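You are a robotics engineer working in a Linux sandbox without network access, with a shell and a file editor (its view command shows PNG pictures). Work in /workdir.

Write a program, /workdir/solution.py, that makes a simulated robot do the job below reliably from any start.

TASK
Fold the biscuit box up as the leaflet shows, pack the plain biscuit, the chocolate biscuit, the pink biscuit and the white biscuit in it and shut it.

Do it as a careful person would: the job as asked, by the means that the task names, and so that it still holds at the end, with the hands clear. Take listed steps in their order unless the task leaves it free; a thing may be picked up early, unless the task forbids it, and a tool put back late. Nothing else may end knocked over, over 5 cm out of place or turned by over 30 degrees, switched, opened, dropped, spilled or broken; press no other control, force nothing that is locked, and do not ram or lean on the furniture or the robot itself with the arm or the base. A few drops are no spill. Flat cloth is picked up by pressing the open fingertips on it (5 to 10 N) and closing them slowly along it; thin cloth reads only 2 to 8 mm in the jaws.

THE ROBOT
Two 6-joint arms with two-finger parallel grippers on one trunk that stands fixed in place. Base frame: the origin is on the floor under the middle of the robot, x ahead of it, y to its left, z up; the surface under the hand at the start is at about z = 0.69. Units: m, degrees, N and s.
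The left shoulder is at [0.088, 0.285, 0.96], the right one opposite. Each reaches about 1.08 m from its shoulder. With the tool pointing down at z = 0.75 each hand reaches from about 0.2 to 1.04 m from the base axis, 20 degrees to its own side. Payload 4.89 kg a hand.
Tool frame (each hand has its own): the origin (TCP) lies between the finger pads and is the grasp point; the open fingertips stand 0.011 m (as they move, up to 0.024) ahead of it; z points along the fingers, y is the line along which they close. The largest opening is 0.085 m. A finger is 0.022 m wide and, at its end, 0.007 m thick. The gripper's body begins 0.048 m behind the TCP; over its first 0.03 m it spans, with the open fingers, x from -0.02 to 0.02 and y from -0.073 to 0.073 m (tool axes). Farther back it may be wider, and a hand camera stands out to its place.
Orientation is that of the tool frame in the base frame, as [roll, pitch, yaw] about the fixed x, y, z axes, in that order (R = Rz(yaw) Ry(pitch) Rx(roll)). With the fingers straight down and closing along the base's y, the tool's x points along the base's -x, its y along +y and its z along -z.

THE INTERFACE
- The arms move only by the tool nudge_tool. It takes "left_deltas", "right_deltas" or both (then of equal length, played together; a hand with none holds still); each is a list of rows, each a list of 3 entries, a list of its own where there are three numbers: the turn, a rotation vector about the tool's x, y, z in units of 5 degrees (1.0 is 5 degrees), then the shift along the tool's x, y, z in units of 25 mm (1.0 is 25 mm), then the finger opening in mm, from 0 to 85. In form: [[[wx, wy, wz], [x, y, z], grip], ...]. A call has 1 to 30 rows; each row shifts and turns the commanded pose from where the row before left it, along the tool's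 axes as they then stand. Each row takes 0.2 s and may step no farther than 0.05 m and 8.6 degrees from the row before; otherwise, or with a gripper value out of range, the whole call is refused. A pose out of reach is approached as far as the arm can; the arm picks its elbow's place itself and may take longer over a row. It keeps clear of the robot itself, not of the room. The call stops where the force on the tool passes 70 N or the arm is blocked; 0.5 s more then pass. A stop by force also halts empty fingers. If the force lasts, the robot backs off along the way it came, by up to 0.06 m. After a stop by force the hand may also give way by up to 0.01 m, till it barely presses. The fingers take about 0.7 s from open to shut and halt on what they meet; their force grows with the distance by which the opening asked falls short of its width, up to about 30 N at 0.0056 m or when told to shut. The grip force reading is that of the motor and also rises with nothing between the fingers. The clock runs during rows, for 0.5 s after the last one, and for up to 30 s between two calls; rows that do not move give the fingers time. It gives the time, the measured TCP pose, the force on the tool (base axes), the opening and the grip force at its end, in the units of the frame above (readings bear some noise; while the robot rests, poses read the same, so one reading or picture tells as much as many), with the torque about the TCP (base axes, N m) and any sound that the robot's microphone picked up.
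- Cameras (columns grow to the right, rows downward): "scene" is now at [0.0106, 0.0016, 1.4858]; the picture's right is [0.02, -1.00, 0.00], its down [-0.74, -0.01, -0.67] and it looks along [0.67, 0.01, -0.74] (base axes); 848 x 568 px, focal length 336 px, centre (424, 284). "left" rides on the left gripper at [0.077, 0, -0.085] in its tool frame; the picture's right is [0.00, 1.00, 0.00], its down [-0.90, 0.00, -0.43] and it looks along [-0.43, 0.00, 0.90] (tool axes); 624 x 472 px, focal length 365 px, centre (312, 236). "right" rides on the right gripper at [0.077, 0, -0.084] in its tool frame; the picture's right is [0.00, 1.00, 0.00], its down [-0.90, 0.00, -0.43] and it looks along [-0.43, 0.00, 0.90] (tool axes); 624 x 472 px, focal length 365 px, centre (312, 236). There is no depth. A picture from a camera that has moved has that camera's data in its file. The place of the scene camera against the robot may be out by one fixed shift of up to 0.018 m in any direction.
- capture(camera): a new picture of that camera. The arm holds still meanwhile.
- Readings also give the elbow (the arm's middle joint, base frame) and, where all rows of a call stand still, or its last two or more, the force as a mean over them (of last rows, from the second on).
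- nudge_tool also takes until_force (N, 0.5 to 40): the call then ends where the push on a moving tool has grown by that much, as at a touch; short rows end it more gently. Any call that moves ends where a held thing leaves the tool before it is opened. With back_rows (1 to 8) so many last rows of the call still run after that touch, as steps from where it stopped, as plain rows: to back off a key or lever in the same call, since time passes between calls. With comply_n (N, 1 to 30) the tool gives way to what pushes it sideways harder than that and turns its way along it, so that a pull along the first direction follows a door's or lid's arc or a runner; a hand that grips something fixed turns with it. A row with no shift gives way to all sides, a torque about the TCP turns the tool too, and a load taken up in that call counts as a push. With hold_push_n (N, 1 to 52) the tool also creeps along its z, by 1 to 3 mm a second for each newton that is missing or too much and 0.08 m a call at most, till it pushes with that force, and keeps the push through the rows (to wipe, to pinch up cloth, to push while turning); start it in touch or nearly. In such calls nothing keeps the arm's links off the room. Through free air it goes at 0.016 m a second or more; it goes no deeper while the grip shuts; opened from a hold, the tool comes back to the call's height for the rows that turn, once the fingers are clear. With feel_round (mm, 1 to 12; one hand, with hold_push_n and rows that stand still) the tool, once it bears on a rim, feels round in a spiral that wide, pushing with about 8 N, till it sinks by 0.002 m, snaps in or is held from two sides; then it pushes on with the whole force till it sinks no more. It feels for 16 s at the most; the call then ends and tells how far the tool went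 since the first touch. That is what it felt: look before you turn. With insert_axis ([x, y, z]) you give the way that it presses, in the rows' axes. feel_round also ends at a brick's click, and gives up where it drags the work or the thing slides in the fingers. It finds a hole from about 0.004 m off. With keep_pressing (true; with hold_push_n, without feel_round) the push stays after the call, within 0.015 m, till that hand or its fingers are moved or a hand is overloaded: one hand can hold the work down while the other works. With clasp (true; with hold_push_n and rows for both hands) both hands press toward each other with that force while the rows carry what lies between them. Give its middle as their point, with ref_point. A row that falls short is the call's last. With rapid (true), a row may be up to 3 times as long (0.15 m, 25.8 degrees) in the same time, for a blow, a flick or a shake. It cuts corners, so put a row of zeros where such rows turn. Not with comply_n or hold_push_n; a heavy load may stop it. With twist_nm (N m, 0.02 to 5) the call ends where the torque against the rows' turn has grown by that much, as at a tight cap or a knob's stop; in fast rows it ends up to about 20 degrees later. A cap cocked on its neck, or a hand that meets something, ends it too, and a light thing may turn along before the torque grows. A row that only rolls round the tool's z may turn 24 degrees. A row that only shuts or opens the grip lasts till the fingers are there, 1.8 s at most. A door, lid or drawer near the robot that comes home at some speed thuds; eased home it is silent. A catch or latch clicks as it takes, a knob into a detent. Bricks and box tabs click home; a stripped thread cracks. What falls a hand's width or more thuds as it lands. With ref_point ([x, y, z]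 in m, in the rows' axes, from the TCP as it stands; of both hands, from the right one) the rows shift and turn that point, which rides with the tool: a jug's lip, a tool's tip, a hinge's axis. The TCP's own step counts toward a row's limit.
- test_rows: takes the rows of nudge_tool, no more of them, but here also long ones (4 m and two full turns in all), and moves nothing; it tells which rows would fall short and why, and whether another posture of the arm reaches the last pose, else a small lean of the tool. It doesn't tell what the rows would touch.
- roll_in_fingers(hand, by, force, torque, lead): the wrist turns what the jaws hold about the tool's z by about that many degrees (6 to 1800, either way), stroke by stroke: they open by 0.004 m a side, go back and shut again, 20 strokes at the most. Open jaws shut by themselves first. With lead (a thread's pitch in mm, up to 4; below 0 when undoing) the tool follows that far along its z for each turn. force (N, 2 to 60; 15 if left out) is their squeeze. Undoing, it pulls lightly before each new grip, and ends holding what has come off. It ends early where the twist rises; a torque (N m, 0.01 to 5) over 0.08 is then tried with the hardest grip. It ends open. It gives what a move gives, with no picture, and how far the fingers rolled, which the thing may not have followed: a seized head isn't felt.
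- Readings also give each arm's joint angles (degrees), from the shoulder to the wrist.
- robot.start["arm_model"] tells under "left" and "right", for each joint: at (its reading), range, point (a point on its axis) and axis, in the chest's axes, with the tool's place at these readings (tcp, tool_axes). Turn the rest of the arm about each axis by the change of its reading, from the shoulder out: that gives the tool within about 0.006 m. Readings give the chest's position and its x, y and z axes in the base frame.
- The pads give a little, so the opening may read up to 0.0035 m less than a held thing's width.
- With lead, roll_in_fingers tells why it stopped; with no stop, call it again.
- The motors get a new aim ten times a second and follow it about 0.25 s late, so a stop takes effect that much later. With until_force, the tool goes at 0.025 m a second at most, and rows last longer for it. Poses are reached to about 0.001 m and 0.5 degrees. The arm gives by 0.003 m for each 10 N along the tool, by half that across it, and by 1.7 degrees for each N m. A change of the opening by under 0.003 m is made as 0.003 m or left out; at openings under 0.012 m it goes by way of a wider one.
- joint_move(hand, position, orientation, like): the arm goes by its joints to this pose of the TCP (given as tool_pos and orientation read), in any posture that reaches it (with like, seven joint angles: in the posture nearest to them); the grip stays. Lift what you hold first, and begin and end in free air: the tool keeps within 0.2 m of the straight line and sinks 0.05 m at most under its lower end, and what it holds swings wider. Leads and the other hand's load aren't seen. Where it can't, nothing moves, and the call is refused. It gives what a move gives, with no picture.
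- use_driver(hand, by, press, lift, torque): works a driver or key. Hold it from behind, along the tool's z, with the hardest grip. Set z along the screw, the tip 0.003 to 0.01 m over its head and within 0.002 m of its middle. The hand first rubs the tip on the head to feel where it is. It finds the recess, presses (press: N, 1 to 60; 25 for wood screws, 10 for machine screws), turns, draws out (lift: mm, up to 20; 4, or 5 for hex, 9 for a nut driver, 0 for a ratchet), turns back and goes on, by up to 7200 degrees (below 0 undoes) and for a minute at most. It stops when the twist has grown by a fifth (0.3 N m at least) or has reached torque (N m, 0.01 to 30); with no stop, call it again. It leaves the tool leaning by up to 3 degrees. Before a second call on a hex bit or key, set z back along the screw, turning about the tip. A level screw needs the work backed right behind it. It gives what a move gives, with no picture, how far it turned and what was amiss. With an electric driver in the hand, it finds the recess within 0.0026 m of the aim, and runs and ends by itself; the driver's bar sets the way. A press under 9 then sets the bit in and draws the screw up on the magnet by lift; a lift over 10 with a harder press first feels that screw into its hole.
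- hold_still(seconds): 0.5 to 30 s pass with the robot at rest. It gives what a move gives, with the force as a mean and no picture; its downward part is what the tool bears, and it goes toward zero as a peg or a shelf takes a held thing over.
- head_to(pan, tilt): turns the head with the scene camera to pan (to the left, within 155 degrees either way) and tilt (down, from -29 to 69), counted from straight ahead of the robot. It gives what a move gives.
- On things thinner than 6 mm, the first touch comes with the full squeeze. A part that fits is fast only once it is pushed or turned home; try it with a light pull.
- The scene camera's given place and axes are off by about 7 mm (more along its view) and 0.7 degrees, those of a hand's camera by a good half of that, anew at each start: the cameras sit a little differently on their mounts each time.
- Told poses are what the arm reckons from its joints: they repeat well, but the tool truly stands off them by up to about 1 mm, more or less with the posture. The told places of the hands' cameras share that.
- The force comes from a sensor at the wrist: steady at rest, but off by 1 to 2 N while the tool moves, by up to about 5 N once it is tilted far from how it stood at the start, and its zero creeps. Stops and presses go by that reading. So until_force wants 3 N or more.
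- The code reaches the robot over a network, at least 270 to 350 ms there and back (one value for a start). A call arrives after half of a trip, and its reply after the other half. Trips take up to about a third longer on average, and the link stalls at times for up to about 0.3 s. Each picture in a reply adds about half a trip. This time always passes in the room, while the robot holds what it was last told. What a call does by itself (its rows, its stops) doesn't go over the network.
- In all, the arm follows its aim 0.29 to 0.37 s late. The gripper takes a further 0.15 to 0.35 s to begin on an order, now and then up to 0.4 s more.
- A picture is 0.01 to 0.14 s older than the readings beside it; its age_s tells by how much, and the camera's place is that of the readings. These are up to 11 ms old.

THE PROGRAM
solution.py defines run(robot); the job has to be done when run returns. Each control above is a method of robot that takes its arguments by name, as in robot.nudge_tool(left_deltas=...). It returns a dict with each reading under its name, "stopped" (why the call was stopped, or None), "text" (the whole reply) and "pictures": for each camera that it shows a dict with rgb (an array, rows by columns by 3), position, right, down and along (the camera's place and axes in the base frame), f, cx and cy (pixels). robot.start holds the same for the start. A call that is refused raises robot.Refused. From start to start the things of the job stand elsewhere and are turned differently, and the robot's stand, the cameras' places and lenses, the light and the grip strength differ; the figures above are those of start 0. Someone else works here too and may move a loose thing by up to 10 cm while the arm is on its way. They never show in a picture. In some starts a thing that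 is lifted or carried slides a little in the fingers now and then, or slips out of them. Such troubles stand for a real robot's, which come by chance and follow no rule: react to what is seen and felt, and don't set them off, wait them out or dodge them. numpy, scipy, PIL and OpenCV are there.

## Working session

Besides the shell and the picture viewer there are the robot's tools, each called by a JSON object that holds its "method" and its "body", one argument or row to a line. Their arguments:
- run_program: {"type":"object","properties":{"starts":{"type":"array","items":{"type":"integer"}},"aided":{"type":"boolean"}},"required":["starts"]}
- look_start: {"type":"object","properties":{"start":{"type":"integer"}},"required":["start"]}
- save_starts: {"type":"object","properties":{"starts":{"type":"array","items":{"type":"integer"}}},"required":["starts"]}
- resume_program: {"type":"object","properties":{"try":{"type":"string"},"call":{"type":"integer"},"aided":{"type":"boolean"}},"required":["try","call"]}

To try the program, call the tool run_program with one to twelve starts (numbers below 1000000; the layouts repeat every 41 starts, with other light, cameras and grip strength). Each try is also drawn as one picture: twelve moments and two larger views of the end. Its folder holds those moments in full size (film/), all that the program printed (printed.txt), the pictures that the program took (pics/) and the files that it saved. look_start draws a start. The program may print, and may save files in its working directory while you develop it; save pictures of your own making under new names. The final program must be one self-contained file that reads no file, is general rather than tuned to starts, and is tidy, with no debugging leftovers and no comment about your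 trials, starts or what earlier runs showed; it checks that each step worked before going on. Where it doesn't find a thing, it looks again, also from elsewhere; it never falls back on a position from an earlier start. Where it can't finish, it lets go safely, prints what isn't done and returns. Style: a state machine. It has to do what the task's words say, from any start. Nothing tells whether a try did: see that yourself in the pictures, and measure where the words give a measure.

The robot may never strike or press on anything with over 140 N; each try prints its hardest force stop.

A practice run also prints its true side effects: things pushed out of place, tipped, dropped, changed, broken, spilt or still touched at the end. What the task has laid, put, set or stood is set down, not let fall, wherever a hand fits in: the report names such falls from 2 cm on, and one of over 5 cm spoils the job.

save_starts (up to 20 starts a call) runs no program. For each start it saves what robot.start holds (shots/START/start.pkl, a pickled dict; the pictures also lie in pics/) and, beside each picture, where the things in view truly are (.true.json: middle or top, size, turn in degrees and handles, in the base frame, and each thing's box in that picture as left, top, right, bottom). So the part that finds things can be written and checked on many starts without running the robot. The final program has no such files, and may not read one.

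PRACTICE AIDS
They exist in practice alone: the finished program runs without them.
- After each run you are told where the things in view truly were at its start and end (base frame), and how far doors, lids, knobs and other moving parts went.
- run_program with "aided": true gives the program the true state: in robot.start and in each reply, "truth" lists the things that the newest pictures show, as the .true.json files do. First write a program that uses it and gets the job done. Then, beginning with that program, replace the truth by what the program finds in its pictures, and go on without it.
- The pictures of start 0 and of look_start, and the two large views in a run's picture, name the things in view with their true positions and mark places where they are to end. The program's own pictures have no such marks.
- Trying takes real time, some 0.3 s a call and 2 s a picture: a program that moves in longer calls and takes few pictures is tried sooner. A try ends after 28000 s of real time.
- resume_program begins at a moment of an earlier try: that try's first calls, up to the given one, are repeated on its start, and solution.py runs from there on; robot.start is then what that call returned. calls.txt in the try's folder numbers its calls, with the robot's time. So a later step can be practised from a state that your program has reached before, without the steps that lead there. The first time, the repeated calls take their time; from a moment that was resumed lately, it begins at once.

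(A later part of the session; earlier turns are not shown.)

View /workdir/w/a.png

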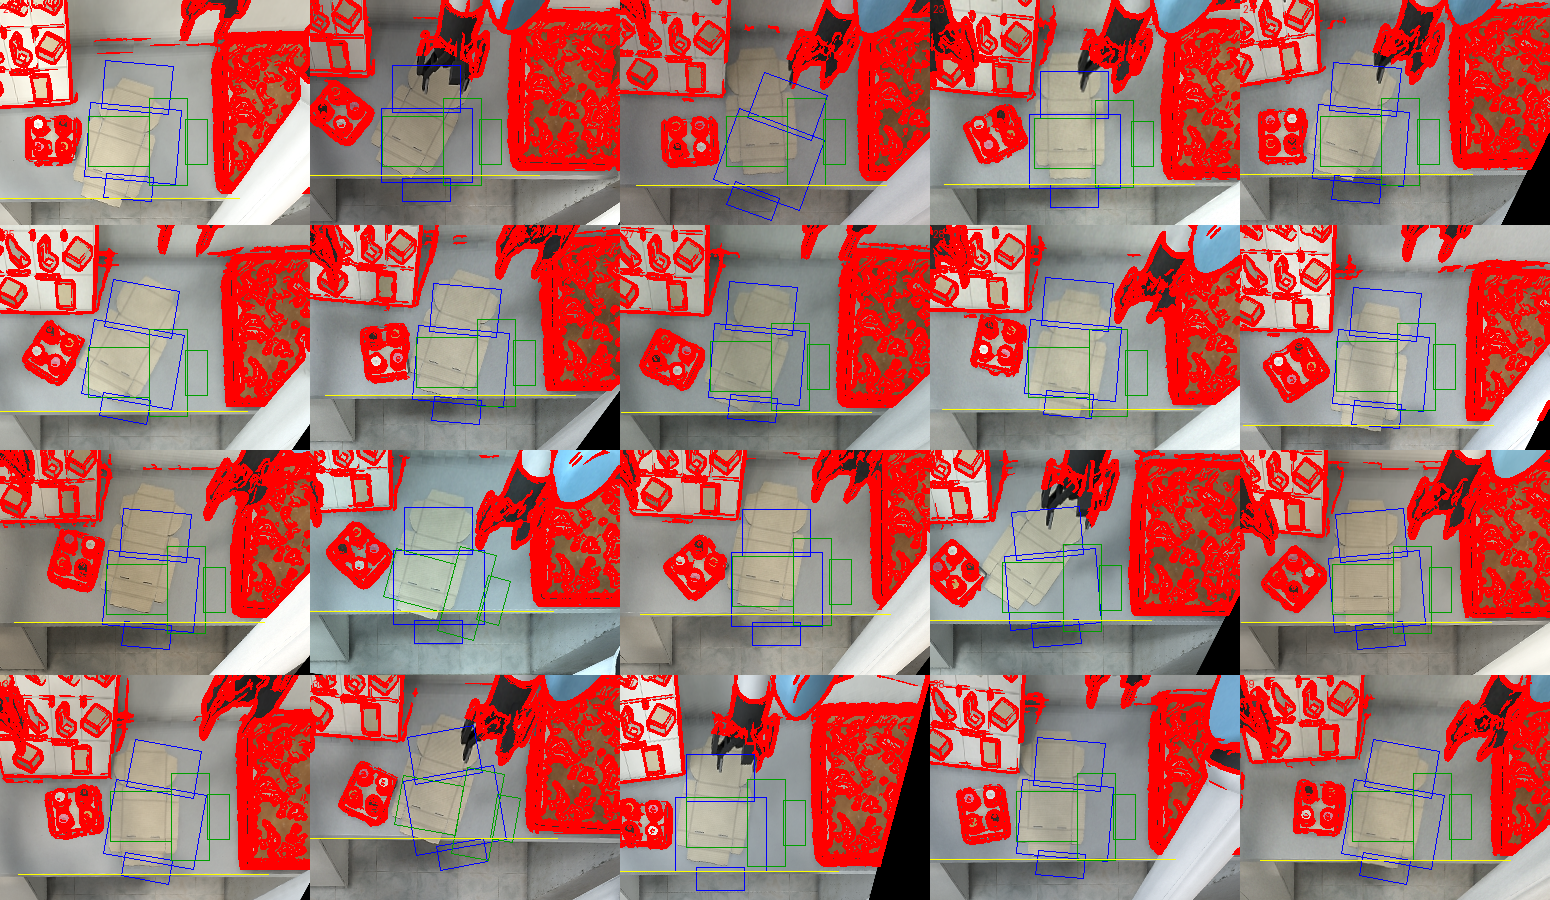

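```bash
cd /workdir && ls && cat p1_base.py
```

```text
__pycache__
kin.py
lib0.py
p1_base.py
p2_sight.py
pics
runs
shots
solution.py
start0
steps.py
tools.py
v.sh
w
"""Fold a mailer box from its flat blank, pack four biscuits in it and shut it.

Lengths are in mm and angles in degrees. The world frame is the robot's base frame with z = 0 on
the counter. The box frame has its origin under the middle of the box's base, u from the front
wall towards the lid and v to the left of that.
"""
import re
from collections import namedtuple
from enum import Enum

import cv2
import numpy as np
from scipy.ndimage import gaussian_filter1d, map_coordinates
from scipy.optimize import least_squares
from scipy.spatial.transform import Rotation

COUNTER = np.array([0.0, 0.0, 690.0])
UP = np.array([0.0, 0.0, 1.0])


class Setback(Exception):
    """A step has not worked; its state may be tried again."""


# ---------------------------------------------------------------------------- geometry

def vec(*parts):
    return np.array(parts, float)


def cos_sin(angle):
    return np.cos(np.radians(angle)), np.sin(np.radians(angle))


def level(heading):
    """The level unit vector with this heading."""
    return vec(*cos_sin(heading), 0)


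def upright(angle):
    """The unit vector in the u-z plane that rises from +u by this angle."""
    c, s = cos_sin(angle)
    return vec(c, 0, s)


def turned(axis, angle):
    return Rotation.from_rotvec(np.radians(angle) * np.asarray(axis, float)).as_matrix()


def wrap(angle):
    return (angle + 180) % 360 - 180


def sweep(start, end, step):
    """Angles from start to end, both included, at most a step apart."""
    return np.linspace(start, end, int(np.ceil(abs(end - start) / step)) + 1)


class Place(namedtuple("Place", "x y heading")):
    """A frame that lies on the counter."""

    def to_world(self, points):
        return np.asarray(points, float) @ turned(UP, self.heading).T + (self.x, self.y, 0)

    def from_world(self, points):
        return (np.asarray(points, float) - (self.x, self.y, 0)) @ turned(UP, self.heading)

    def apart(self, other):
        """Distance and turn between two places."""
        return np.hypot(self.x - other.x, self.y - other.y), abs(wrap(self.heading - other.heading))


WORLD = Place(0.0, 0.0, 0.0)


# ---------------------------------------------------------------------------- the box

CARD = 1.5                      # half the thickness of the card
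HALF_LENGTH, HALF_WIDTH = 76.5, 86.5
WALL = 51.2                     # height of a wall from crease to crease
EAR_HINGE, EAR_FOOT = 73.2, 89.5
ROLLED_WALL = -73.0             # u of the middle of the finished front wall
LID_END, FLAP_END = 270.3, 312.6
WING_HINGE, WING = 82.0, 42.7
LEFT, RIGHT = 1, -1
NAME = {LEFT: "left", RIGHT: "right"}

# A panel folds up about the line through `hinge` that is square to the heading `out`.
Panel = namedtuple("Panel", "parent hinge out outline")


def mirrored(half):
    return half + [(u, -v) for u, v in reversed(half)]


def blank_panels():
    panels = {
        "base": Panel(None, (0, 0), 0, mirrored([(-76.5, 86.5), (76.5, 86.5)])),
        "front wall": Panel("base", (-76.5, 0), 180, mirrored([(-128.1, 88), (-76.5, 88)])),
        "wall top": Panel("front wall", (-128.1, 0), 180, mirrored([(-134.6, 84), (-128.1, 84)])),
        "inner wall": Panel("wall top", (-134.6, 0), 180, mirrored(
            [(-183.2, 30), (-186, 31), (-186, 63), (-183.2, 65), (-183.2, 81), (-134.6, 84)])),
        "back wall": Panel("base", (76.5, 0), 0, mirrored([(76.5, 86.5), (127.8, 86.5)])),
        "lid": Panel("back wall", (127.8, 0), 0, mirrored([(127.8, 82.5), (LID_END, 82.5)])),
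        "flap": Panel("lid", (LID_END, 0), 0, mirrored([(LID_END, 77), (FLAP_END, 65)])),
    }
    for side, name in NAME.items():
        def own(points):
            return [(u, side * v) for u, v in points]
        panels[f"{name} side"] = Panel("base", (0, side * HALF_WIDTH), side * 90, own(
            [(-74, 86.5), (-74, 137.5), (73, 137.5), (73, 86.5)]))
        panels[f"{name} front ear"] = Panel(f"{name} side", (-74, 0), 180, own(
            [(-74, 89.5), (-133, 89.5), (-133, 125.5), (-113.3, 135.5), (-74, 135.5)]))
        panels[f"{name} back ear"] = Panel(f"{name} side", (73, 0), 0, own(
            [(73, 89.5), (131.6, 89.5), (131.6, 125.5), (111.8, 135.5), (73, 135.5)]))
        panels[f"{name} wing"] = Panel("lid", (0, side * WING_HINGE), side * 90, own(
            [(134, 82), (135.5, 90), (141.4, 100.2), (158, 113), (180.6, 124.7), (246.7, 124.7), (263.5, 82)]))
    return panels


PANELS = blank_panels()
FLAT = {name: 0.0 for name in PANELS}


def panel_frames(angles):
    """For each panel, the turn and shift that take it from the flat blank to its folded place."""
    frames = {}
    for name, panel in PANELS.items():
        turn, shift = frames.get(panel.parent, (np.eye(3), np.zeros(3)))
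        hinge = vec(*panel.hinge, CARD)
        fold = turned(level(panel.out - 90), angles[name])
        frames[name] = turn @ fold, turn @ (hinge - fold @ hinge) + shift
    return frames


def folded(points, owners, angles):
    """Points of the flat blank, each on the panel named in `owners`, where folding takes them."""
    result = np.empty_like(points)
    for name, (turn, shift) in panel_frames(angles).items():
        own = owners == name
        result[own] = points[own] @ turn.T + shift
    return result


def rim_samples(spacing=4.0):
    """Points along the outline of every panel, with the outline's direction and the panel's name."""
    points, directions, owners = [], [], []
    for name, panel in PANELS.items():
        corners = np.c_[panel.outline, np.full(len(panel.outline), CARD)]
        for a, b in zip(corners, np.roll(corners, -1, 0)):
            length = np.linalg.norm(b - a)
            for along in np.arange(3, length - 2.5, spacing):
                points.append(a + (b - a) * along / length)
                directions.append((b - a) / length)
                owners.append(name)
    return np.array(points), np.array(directions), np.array(owners)


def face_samples(spacing=18.0):
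    """Points well inside the panels, and the panel of each."""
    points, owners = [], []
    for name, panel in PANELS.items():
        outline = np.float32(panel.outline)
        low, high = outline.min(0) + 7, outline.max(0) - 7
        for u in sweep(low[0], high[0], spacing):
            for v in sweep(low[1], high[1], spacing):
                if cv2.pointPolygonTest(outline, (float(u), float(v)), True) > 5:
                    points.append((u, v, CARD))
                    owners.append(name)
    return np.array(points), np.array(owners)


RIM, RIM_DIRECTION, RIM_OWNER = rim_samples()
FACE, FACE_OWNER = face_samples()


def solids(angles):
    """Each panel's two faces as polygons in the box frame."""
    return {name: [np.c_[PANELS[name].outline, np.full(len(PANELS[name].outline), z)] @ turn.T + shift
                   for z in (0, 2 * CARD)]
            for name, (turn, shift) in panel_frames(angles).items()}


# ---------------------------------------------------------------------------- the hands

FINGER_HALF_WIDTH, FINGER_THICKNESS = 11.0, 7.0
POINTING_DOWN = np.diag([-1.0, 1.0, -1.0])

# A waypoint; what is left out stays as it is. `at` is the point midway between the fingertips and
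# `yaw` the heading of the hand's side that is away from its camera. With `lean` the fingertips
# are ahead of the wrist along that heading, with `roll` to the left of it.
To = namedtuple("To", "at yaw lean roll grip", defaults=(None,) * 5)


def attitude(yaw, lean, roll):
    return Rotation.from_euler("ZYX", [yaw, -lean, roll], degrees=True).as_matrix() @ POINTING_DOWN


def tips_ahead(opening):
    """How far the fingertips stand ahead of the TCP at this opening."""
    return 24 - 57 * (0.995 - np.sqrt(1 - (opening / 114 - 0.1) ** 2))


class Hand:
    """One arm, moved through waypoints in the frame that its rig works in."""

    def __init__(self, rig, side):
        self.rig, self.side, self.name = rig, side, NAME[side]
        self.pressing = False
        self.aim = vec(0, 0, 0, 0, 0, 0, min(85, round(self.width)))
        self.aim = self.measured()

    @property
    def width(self):
        return self.rig.readings[f"{self.name}_width"] * 1000

    @property
    def force(self):
        return np.array(self.rig.readings[f"{self.name}_wrist_force"]) @ turned(UP, self.rig.frame.heading)

    @property
    def tip(self):
        return self.rig.frame.from_world(self.aim[:3])

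    @property
    def true_tip(self):
        return self.rig.frame.from_world(self.measured()[:3])

    @property
    def axis(self):
        """The way that the fingers point."""
        return attitude(self.aim[3] - self.rig.frame.heading, *self.aim[4:6])[:, 2]

    def measured(self):
        readings = self.rig.readings
        turn = Rotation.from_euler("xyz", readings[f"{self.name}_orientation"], degrees=True).as_matrix()
        yaw, pitch, roll = Rotation.from_matrix(turn @ POINTING_DOWN).as_euler("ZYX", degrees=True)
        tip = np.array(readings[f"{self.name}_tool_pos"]) * 1000 - COUNTER + turn[:, 2] * tips_ahead(self.aim[6])
        return np.r_[tip, self.aim[3] + wrap(yaw - self.aim[3]), -pitch, roll, self.aim[6]]

    def plan(self, waypoints, frame, step, turn):
        """The aims, one for each row, that lead through the waypoints."""
        aims = [self.aim]
        for to in waypoints:
            goal = aims[-1].copy()
            if to.at is not None:
                goal[:3] = frame.to_world(to.at)
            yaw = None if to.yaw is None else to.yaw + frame.heading
            for index, value in enumerate((yaw, to.lean, to.roll, to.grip), 3):
                if value is not None:
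                    goal[index] = value
            change = goal - aims[-1]
            count = max(np.linalg.norm(change[:3]) / step, np.linalg.norm(change[3:6]) / turn, 1)
            aims += list(np.linspace(aims[-1], goal, int(np.ceil(count - 1e-6)) + 1)[1:])
        return aims[1:]

    def rows(self, aims):
        def pose(aim):
            turn = attitude(*aim[3:6])
            return aim[:3] - turn[:, 2] * tips_ahead(aim[6]), turn

        rows, (position, turn) = [], pose(self.aim)
        for aim in aims:
            new_position, new_turn = pose(aim)
            spin = Rotation.from_matrix(turn.T @ new_turn).as_rotvec(degrees=True)
            rows.append([list(spin / 5), list(turn.T @ (new_position - position) / 25), float(aim[6])])
            position, turn = new_position, new_turn
        return rows

    def move(self, *waypoints, step=35, turn=7, frame=None, **options):
        """Go through the waypoints. Returns whether a touch asked for by until_force ended the move."""
        self.pressing = False
        other = self.rig.hands[-self.side]
        aims = self.plan(waypoints, frame or self.rig.frame, step, turn)
        interruptions = 0
        while aims:
            batch = aims[:30]
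            reply = self.rig.call("nudge_tool", **{f"{self.name}_deltas": self.rows(batch)}, **options)
            if not other.pressing:
                other.aim = other.measured()
            stop, short = reply["stopped"], "out of reach" in reply["text"]
            if not stop and not short:
                self.aim, aims = batch[-1], aims[30:]
                continue
            row = re.search(r"row (\d+)", stop or "")
            done = int(row.group(1)) if row else len(batch)
            self.aim = batch[min(done, len(batch)) - 1]
            self.aim = self.measured()
            if short:
                raise Setback(f"the {self.name} hand cannot reach a pose")
            if "as much as was asked" in stop:
                return True
            interruptions += 1
            if "held thing" not in stop or interruptions > 8:
                raise Setback(f"the {self.name} hand was {stop}")
            rest = [To(aim[:3], *aim[3:]) for aim in aims[max(done - 1, 0):]]
            aims = self.plan(rest, WORLD, step, turn)
        return False

    def shift(self, by, **options):
        return self.move(To(self.tip + by), **options)

    def travel(self, *waypoints, **options):
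        """A move through free air, with what is left of the arm's error taken out at its end."""
        self.move(*waypoints, **options)
        goal, reached = self.aim, self.measured()
        if np.linalg.norm(goal[:3] - reached[:3]) > 1.5:
            self.aim = reached
            self.move(To(goal[:3], *goal[3:]), frame=WORLD)

    def over(self, at, yaw, lean=0, roll=0, grip=0, height=100, frame=None):
        """Rise to a safe height, cross to above a point and come down to it."""
        frame = frame or self.rig.frame
        here = frame.from_world(self.aim[:3])
        height = max(height, at[2])
        self.travel(To((here[0], here[1], max(height, here[2]))),
                    To((at[0], at[1], height), yaw, lean, roll, grip), To(at), frame=frame)

    def dwell(self, seconds):
        """Keep the pose, and the push that goes with it."""
        self.move(*[To()] * round(seconds / 0.2))

        self.move(To(grip=opening), To(), To(), To())

    def press(self, force):
        """Press straight down, and go on pressing while the other hand works."""
        axis = attitude(*self.aim[3:6]).T @ -UP
        reply = self.rig.call("nudge_tool", **{f"{self.name}_deltas": self.rows([self.aim] * 6)},
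                              hold_push_n=force, keep_pressing=True, insert_axis=list(axis))
        self.aim, self.pressing = self.measured(), True
        if reply["stopped"] or self.force[2] < force / 2:
            raise Setback(f"the {self.name} hand has not come to bear on the box")

    def let_go(self, opening=None, distance=70):
        """Open the fingers if asked to, and draw the hand back along them."""
        if opening is not None:
            self.set_grip(opening)
        self.shift(-self.axis * distance, step=15)
        self.aim = self.measured()


class Rig:
    """The robot: its newest readings, its two hands, and the frame that they work in."""

    def __init__(self, robot):
        self.robot, self.readings, self.frame = robot, robot.start, WORLD
        self.hands = {side: Hand(self, side) for side in NAME}

    def call(self, control, **arguments):
        try:
            reply = getattr(self.robot, control)(**arguments)
        except self.robot.Refused as refusal:
            raise Setback(f"the robot refused a call: {refusal}") from refusal
        if "left_tool_pos" in reply:
            self.readings = reply
        return reply

    def capture(self, camera):
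        return self.call("capture", camera=camera)["pictures"][camera]
```

```bash
cd /workdir && cat p2_sight.py
```

```text
# ---------------------------------------------------------------------------- sight

CARD_TINT = 0.16                # how much yellower than the counter the card is
DARK = 55                       # what is darker than this is taken for the robot's own gripper
MOUNT_DOUBT = {"scene": vec(9, 9, 14, 0.7, 0.7, 0.7), "left": vec(4, 4, 5, 0.4, 0.4, 0.4),
               "right": vec(4, 4, 5, 0.4, 0.4, 0.4)}


class Camera:
    """What has been learned about a camera: its mount's error and the tint it gives the counter."""

    def __init__(self, name):
        self.name, self.mount, self.counter_tint = name, np.zeros(6), None


class Picture:
    def __init__(self, shot, camera):
        self.camera, self.focus, self.centre = camera, shot["f"], vec(shot["cx"], shot["cy"]) - 0.5
        self.told_origin = np.array(shot["position"]) * 1000 - COUNTER
        self.told_axes = np.column_stack([shot["right"], shot["down"], shot["along"]])
        self.rgb = np.asarray(shot["rgb"], np.float32)[..., :3] + 1
        smooth = cv2.GaussianBlur(self.rgb, (0, 0), 1.0)
        self.light = smooth.mean(2)
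        tint = np.log(smooth[..., :2].mean(2) / smooth[..., 2])
        if camera.counter_tint is None:
            camera.counter_tint = self.find_counter_tint(tint)
        self.tint = tint - camera.counter_tint
        self.yellow = self.rgb[..., :2].mean(2) - np.exp(camera.counter_tint) * self.rgb[..., 2]

    def find_counter_tint(self, tint):
        """The commonest tint on the work top that has the card's tint beside it."""
        spots = np.stack(np.meshgrid(np.arange(550, 950, 4), np.arange(-500, 200, 4), [0]), -1).reshape(-1, 3)
        pixels = self.project(spots)
        values = self.sample(tint, pixels)[self.sample(self.light, pixels, 0) > DARK]
        counts, bounds = np.histogram(values, np.arange(-0.4, 0.7, 0.005))
        counts, gap = gaussian_filter1d(counts.astype(float), 3), round(CARD_TINT / 0.005)
        return bounds[np.argmax(counts[:-gap] ** 2 * counts[gap:])] + 0.0025

    def viewpoint(self, mount=None):
        mount = self.camera.mount if mount is None else mount
        return (self.told_origin + self.told_axes @ mount[:3],
                self.told_axes @ Rotation.from_rotvec(mount[3:], degrees=True).as_matrix())

    def project(self, points, mount=None):
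        origin, axes = self.viewpoint(mount)
        seen = (points - origin) @ axes
        return self.centre + self.focus * seen[..., :2] / np.maximum(seen[..., 2:], 10)

    @staticmethod
    def sample(image, pixels, outside=np.nan):
        return map_coordinates(image, [pixels[..., 1], pixels[..., 0]], order=1, cval=outside)

    def from_above(self, xs, ys, z, frame=WORLD):
        """The picture laid onto a level plane: rows go with xs and columns with ys."""
        grid = np.stack(np.meshgrid(xs, ys, [z], indexing="ij"), -1)[:, :, 0]
        pixels = np.float32(self.project(frame.to_world(grid)))
        return cv2.remap(self.rgb, pixels[..., 0], pixels[..., 1], cv2.INTER_LINEAR)

    def cardness(self):
        """+1 where card shows, -1 where something else does, 0 where the gripper hides it."""
        card = (self.tint > CARD_TINT * 0.6) & (self.tint < CARD_TINT * 2.8)
        return np.where(self.light < DARK, 0, np.where(card, 1, -1)).astype(np.float32)

    def outline_of(self, place, angles, mount=None):
        """The mask of the pixels that the box would cover."""
        mask = np.zeros(self.light.shape, np.uint8)
        for faces in solids(angles).values():
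            lower, upper = (np.int32(np.round(self.project(place.to_world(face), mount) * 16)) for face in faces)
            walls = np.stack([lower, np.roll(lower, 1, 0), np.roll(upper, 1, 0), upper], 1)
            for polygon in (lower, upper, *walls):
                cv2.fillPoly(mask, [polygon], 1, shift=4)
        return mask


Matches = namedtuple("Matches", "points owners pixels normals expected")


def match_outline(picture, place, angles, span, mount=None):
    """Pair points of the box's silhouette with the card's edge, found within `span` pixels of them."""
    def pixels_of(points):
        return picture.project(place.to_world(folded(points, RIM_OWNER, angles)), mount)

    middle = pixels_of(RIM)
    along = pixels_of(RIM + RIM_DIRECTION) - middle
    normals = along[:, ::-1] * (1, -1) / (np.linalg.norm(along, axis=1, keepdims=True) + 1e-9)
    mask = picture.outline_of(place, angles, mount).astype(np.float32)
    normals *= np.sign(picture.sample(mask, middle - 5 * normals, 0)
                       - picture.sample(mask, middle + 5 * normals, 0))[:, None]
    outer_face = np.sign(((pixels_of(RIM + UP) - middle) * normals).sum(1))
    points = RIM + UP * CARD * outer_face[:, None]
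    pixels = pixels_of(points)

    def probe(image, offsets, outside=np.nan):
        return picture.sample(image, pixels[:, None] + normals[:, None] * np.reshape(offsets, (-1, 1)), outside)

    offsets = np.arange(-span - 4, span + 4.1, 0.5)
    usable = (probe(mask, [2, 4, 7]) < 0.5).all(1) & (probe(mask, [-2, -4]) > 0.5).all(1)
    usable &= (probe(picture.light, [-5, -3, 3, 5], 0) > DARK).all(1)
    drop = -gaussian_filter1d(np.nan_to_num(probe(picture.yellow, offsets)), 2.5, order=1)
    best, rows = drop[:, 7:-7].argmax(1) + 7, np.arange(len(points))
    before, peak, after = (drop[rows, best + k] for k in (-1, 0, 1))
    offset = offsets[best] + np.clip(0.25 * (before - after) / (before - 2 * peak + after - 1e-9), -0.5, 0.5)
    pixels = pixels + normals * offset[:, None]
    inner, outer = probe(picture.tint, [-3.5, 3.5]).T
    found = usable & (inner > CARD_TINT * 0.6) & (outer < CARD_TINT * 0.7) & (inner - outer > CARD_TINT * 0.35)
    found &= (probe(picture.light, [-4, 4], 0) > DARK).all(1)
    return Matches(points[found], RIM_OWNER[found], pixels[found], normals[found], usable.sum())


Fit = namedtuple("Fit", "place angles mount support share doubt")


def fit_box(pictures, place, angles, loose=(), calibrate=False, place_doubt=(30, 30, 10), spans=(16, 8, 4, 3)):
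    """Fit the box's place, the angles of the `loose` panels and, if asked, the camera's mount."""
    camera = pictures[0].camera
    start = np.r_[place, [angles[name] for name in loose], np.zeros(6 * calibrate)]
    doubt = np.r_[place_doubt, np.full(len(loose), 4.0), MOUNT_DOUBT[camera.name][:6 * calibrate]]

    def unpack(x):
        return Place(*x[:3]), {**angles, **dict(zip(loose, x[3:]))}, x[-6:] if calibrate else camera.mount

    def errors(x):
        place, angles, mount = unpack(x)
        return np.concatenate(
            [((picture.project(place.to_world(folded(m.points, m.owners, angles)), mount) - m.pixels)
              * m.normals).sum(1) for picture, m in zip(pictures, matches)])

    def costs(x):
        misses = errors(x)
        return np.r_[0.5 * misses / np.sqrt(1 + (misses / tolerance) ** 2), (x - start) / doubt]

    x = start.copy()
    for span in spans:
        matches = [match_outline(picture, *unpack(x)[:2], span, unpack(x)[2]) for picture in pictures]
        tolerance = span / 2.5
        solution = least_squares(costs, x, x_scale=doubt, max_nfev=10)
        x = solution.x
    support = int((np.abs(errors(x)) < 1.5).sum())
    spread = np.sqrt(np.diag(np.linalg.inv(solution.jac.T @ solution.jac)))
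    return Fit(*unpack(x), support, support / max(1, sum(m.expected for m in matches)),
               max(spread[0], spread[1], spread[2] * 2))


def trusted(fit):
    return fit.support >= 35 and fit.share >= 0.55 and fit.doubt < 2.0


def search_box(picture, angles, around, reach, turn):
    """The place within `reach` and `turn` of a given one where the box best covers the card in view."""
    inside = folded(FACE, FACE_OWNER, angles)
    footprint = np.ones((140, 100), np.uint8)
    corner = vec(-280, -250)
    for faces in solids(angles).values():
        cv2.fillPoly(footprint, [np.int32(np.round((faces[0][:, :2] - corner)[:, ::-1] / 5))], 0)
    distance = cv2.distanceTransform(footprint, cv2.DIST_L2, 3) * 5
    ring = np.argwhere((distance > 10) & (distance < 26))[::6] * 5 + corner
    probes = np.r_[inside[::2], np.c_[ring, np.zeros(len(ring))]]
    weights = np.r_[np.full(len(inside[::2]), 1 / len(inside[::2])), np.full(len(ring), -1 / len(ring))]
    cardness = np.pad(picture.cardness(), 1)
    limit = np.array(cardness.shape[::-1]) - 1

    def best_near(centre, reach, turn, step, turn_step):
        offsets = sweep(-reach, reach, step)
        spots = np.stack(np.meshgrid(centre.x + offsets, centre.y + offsets, [0]), -1).reshape(-1, 3)
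        results = []
        for heading in centre.heading + sweep(-turn, turn, turn_step):
            pixels = picture.project(spots[:, None] + probes @ turned(UP, heading).T)
            columns, rows = np.moveaxis(np.clip(np.int32(pixels + 1.5), 0, limit), -1, 0)
            scores = cardness[rows, columns] @ weights
            results.append((scores.max(), Place(*spots[scores.argmax(), :2], heading)))
        return max(results)[1]

    return best_near(best_near(around, reach, turn, 16, 6), 16, 6, 4, 1.5)


class Worktop:
    """The counter as the head camera sees it: its front edge and the outlines of what stands on it."""
    CELL = 4.0
    XS, YS = np.arange(300, 1200, CELL), np.arange(-900, 500, CELL)

    def __init__(self, picture, blank):
        plan = cv2.GaussianBlur(np.log(picture.from_above(self.XS, self.YS, 0) + 20), (0, 0), 1.0)
        along_x, along_y = (np.abs(np.gradient(plan, axis=axis)).max(2) for axis in (0, 1))
        own = np.zeros(along_x.shape, np.uint8)
        for faces in solids(FLAT).values():
            cv2.fillPoly(own, [self.cells(blank.to_world(faces[0]))[:, ::-1].copy()], 1)
        free = cv2.dilate(own, np.ones((7, 7), np.uint8)) == 0
        self.edge = self.find_front_edge(along_x * free, blank)
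        grid = np.stack(np.meshgrid(self.XS, self.YS, [0], indexing="ij"), -1)[:, :, 0]
        lines = (np.hypot(along_x, along_y) > 0.035) & free & (self.depth(grid) > 16)
        _, labels, stats, _ = cv2.connectedComponentsWithStats(np.uint8(lines))
        things = lines & (stats[labels, cv2.CC_STAT_AREA] > 25)
        self.room = cv2.distanceTransform(np.uint8(~things), cv2.DIST_L2, 5) * self.CELL

    def cells(self, points):
        cells = np.int32(np.round((points[..., :2] - (self.XS[0], self.YS[0])) / self.CELL))
        return np.clip(cells, 0, (len(self.XS) - 1, len(self.YS) - 1))

    def find_front_edge(self, steps, blank):
        """A frame on the farthest long straight line that runs across in front of the blank."""
        across = np.arange(-420, 420, self.CELL)
        depths = np.arange(-320, -60, 2.0)
        grid = np.stack(np.meshgrid(depths, across, [0], indexing="ij"), -1)[:, :, 0]
        strengths = {}
        for heading in sweep(-12, 12, 0.5):
            rows, columns = np.moveaxis(self.cells(Place(blank.x, blank.y, heading).to_world(grid)), -1, 0)
            strengths[heading] = np.minimum(steps[rows, columns], 0.04).mean(1)
        heading = max(strengths, key=lambda h: np.sum(np.diff(strengths[h]) ** 2))
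        strength = strengths[heading]
        strong = np.flatnonzero(strength > (strength.max() + np.median(strength)) / 2)
        origin = Place(blank.x, blank.y, heading).to_world((depths[strong[-1]] - 4, 0, 0))
        return Place(*origin[:2], heading)

    def depth(self, points):
        """How far behind the front edge these points lie."""
        return self.edge.from_world(points)[..., 0]

    def best_place(self, wish, turn, zones, reaches):
        """The place near `wish` that keeps the zones (box frame) free and the box on the counter.

        `reaches` lists (side, point of the box frame, least and greatest distance from that arm's base).
        """
        zone = np.array([(u, v, 0) for u0, u1, v0, v1 in zones
                         for u in sweep(u0, u1, 12) for v in sweep(v0, v1, 12)])
        base = np.array([(u, v, 0) for u in (-HALF_LENGTH, HALF_LENGTH) for v in (-HALF_WIDTH, HALF_WIDTH)])
        spots = np.stack(np.meshgrid(wish.x + sweep(-80, 160, 8), wish.y + sweep(-240, 120, 8), [0]), -1)
        spots = spots.reshape(-1, 1, 3)
        options = []
        for heading in wish.heading + sweep(-turn, turn, 5):
            spin = turned(UP, heading).T
            room = self.room[tuple(np.moveaxis(self.cells(spots + zone @ spin), -1, 0))]
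            cost = np.hypot(spots[:, 0, 0] - wish.x, spots[:, 0, 1] - wish.y) + 3 * abs(heading - wish.heading)
            cost += 30 * np.maximum(0, 9 - room).sum(1) + 3 * np.maximum(0, 25 - room.min(1))
            margin = self.depth(spots + base @ spin).min(1)
            cost += 30 * np.maximum(0, 18 - margin) + 2 * np.maximum(0, 40 - margin)
            for side, point, least, most in reaches:
                distance = np.linalg.norm(spots[:, 0] + vec(*point, 0) @ spin - (60, side * 420, 0), axis=1)
                cost += 12 * (np.maximum(0, distance - most) + np.maximum(0, least - distance))
            options.append((cost.min(), Place(*spots[cost.argmin(), 0, :2], heading)))
        return min(options)[1]
```

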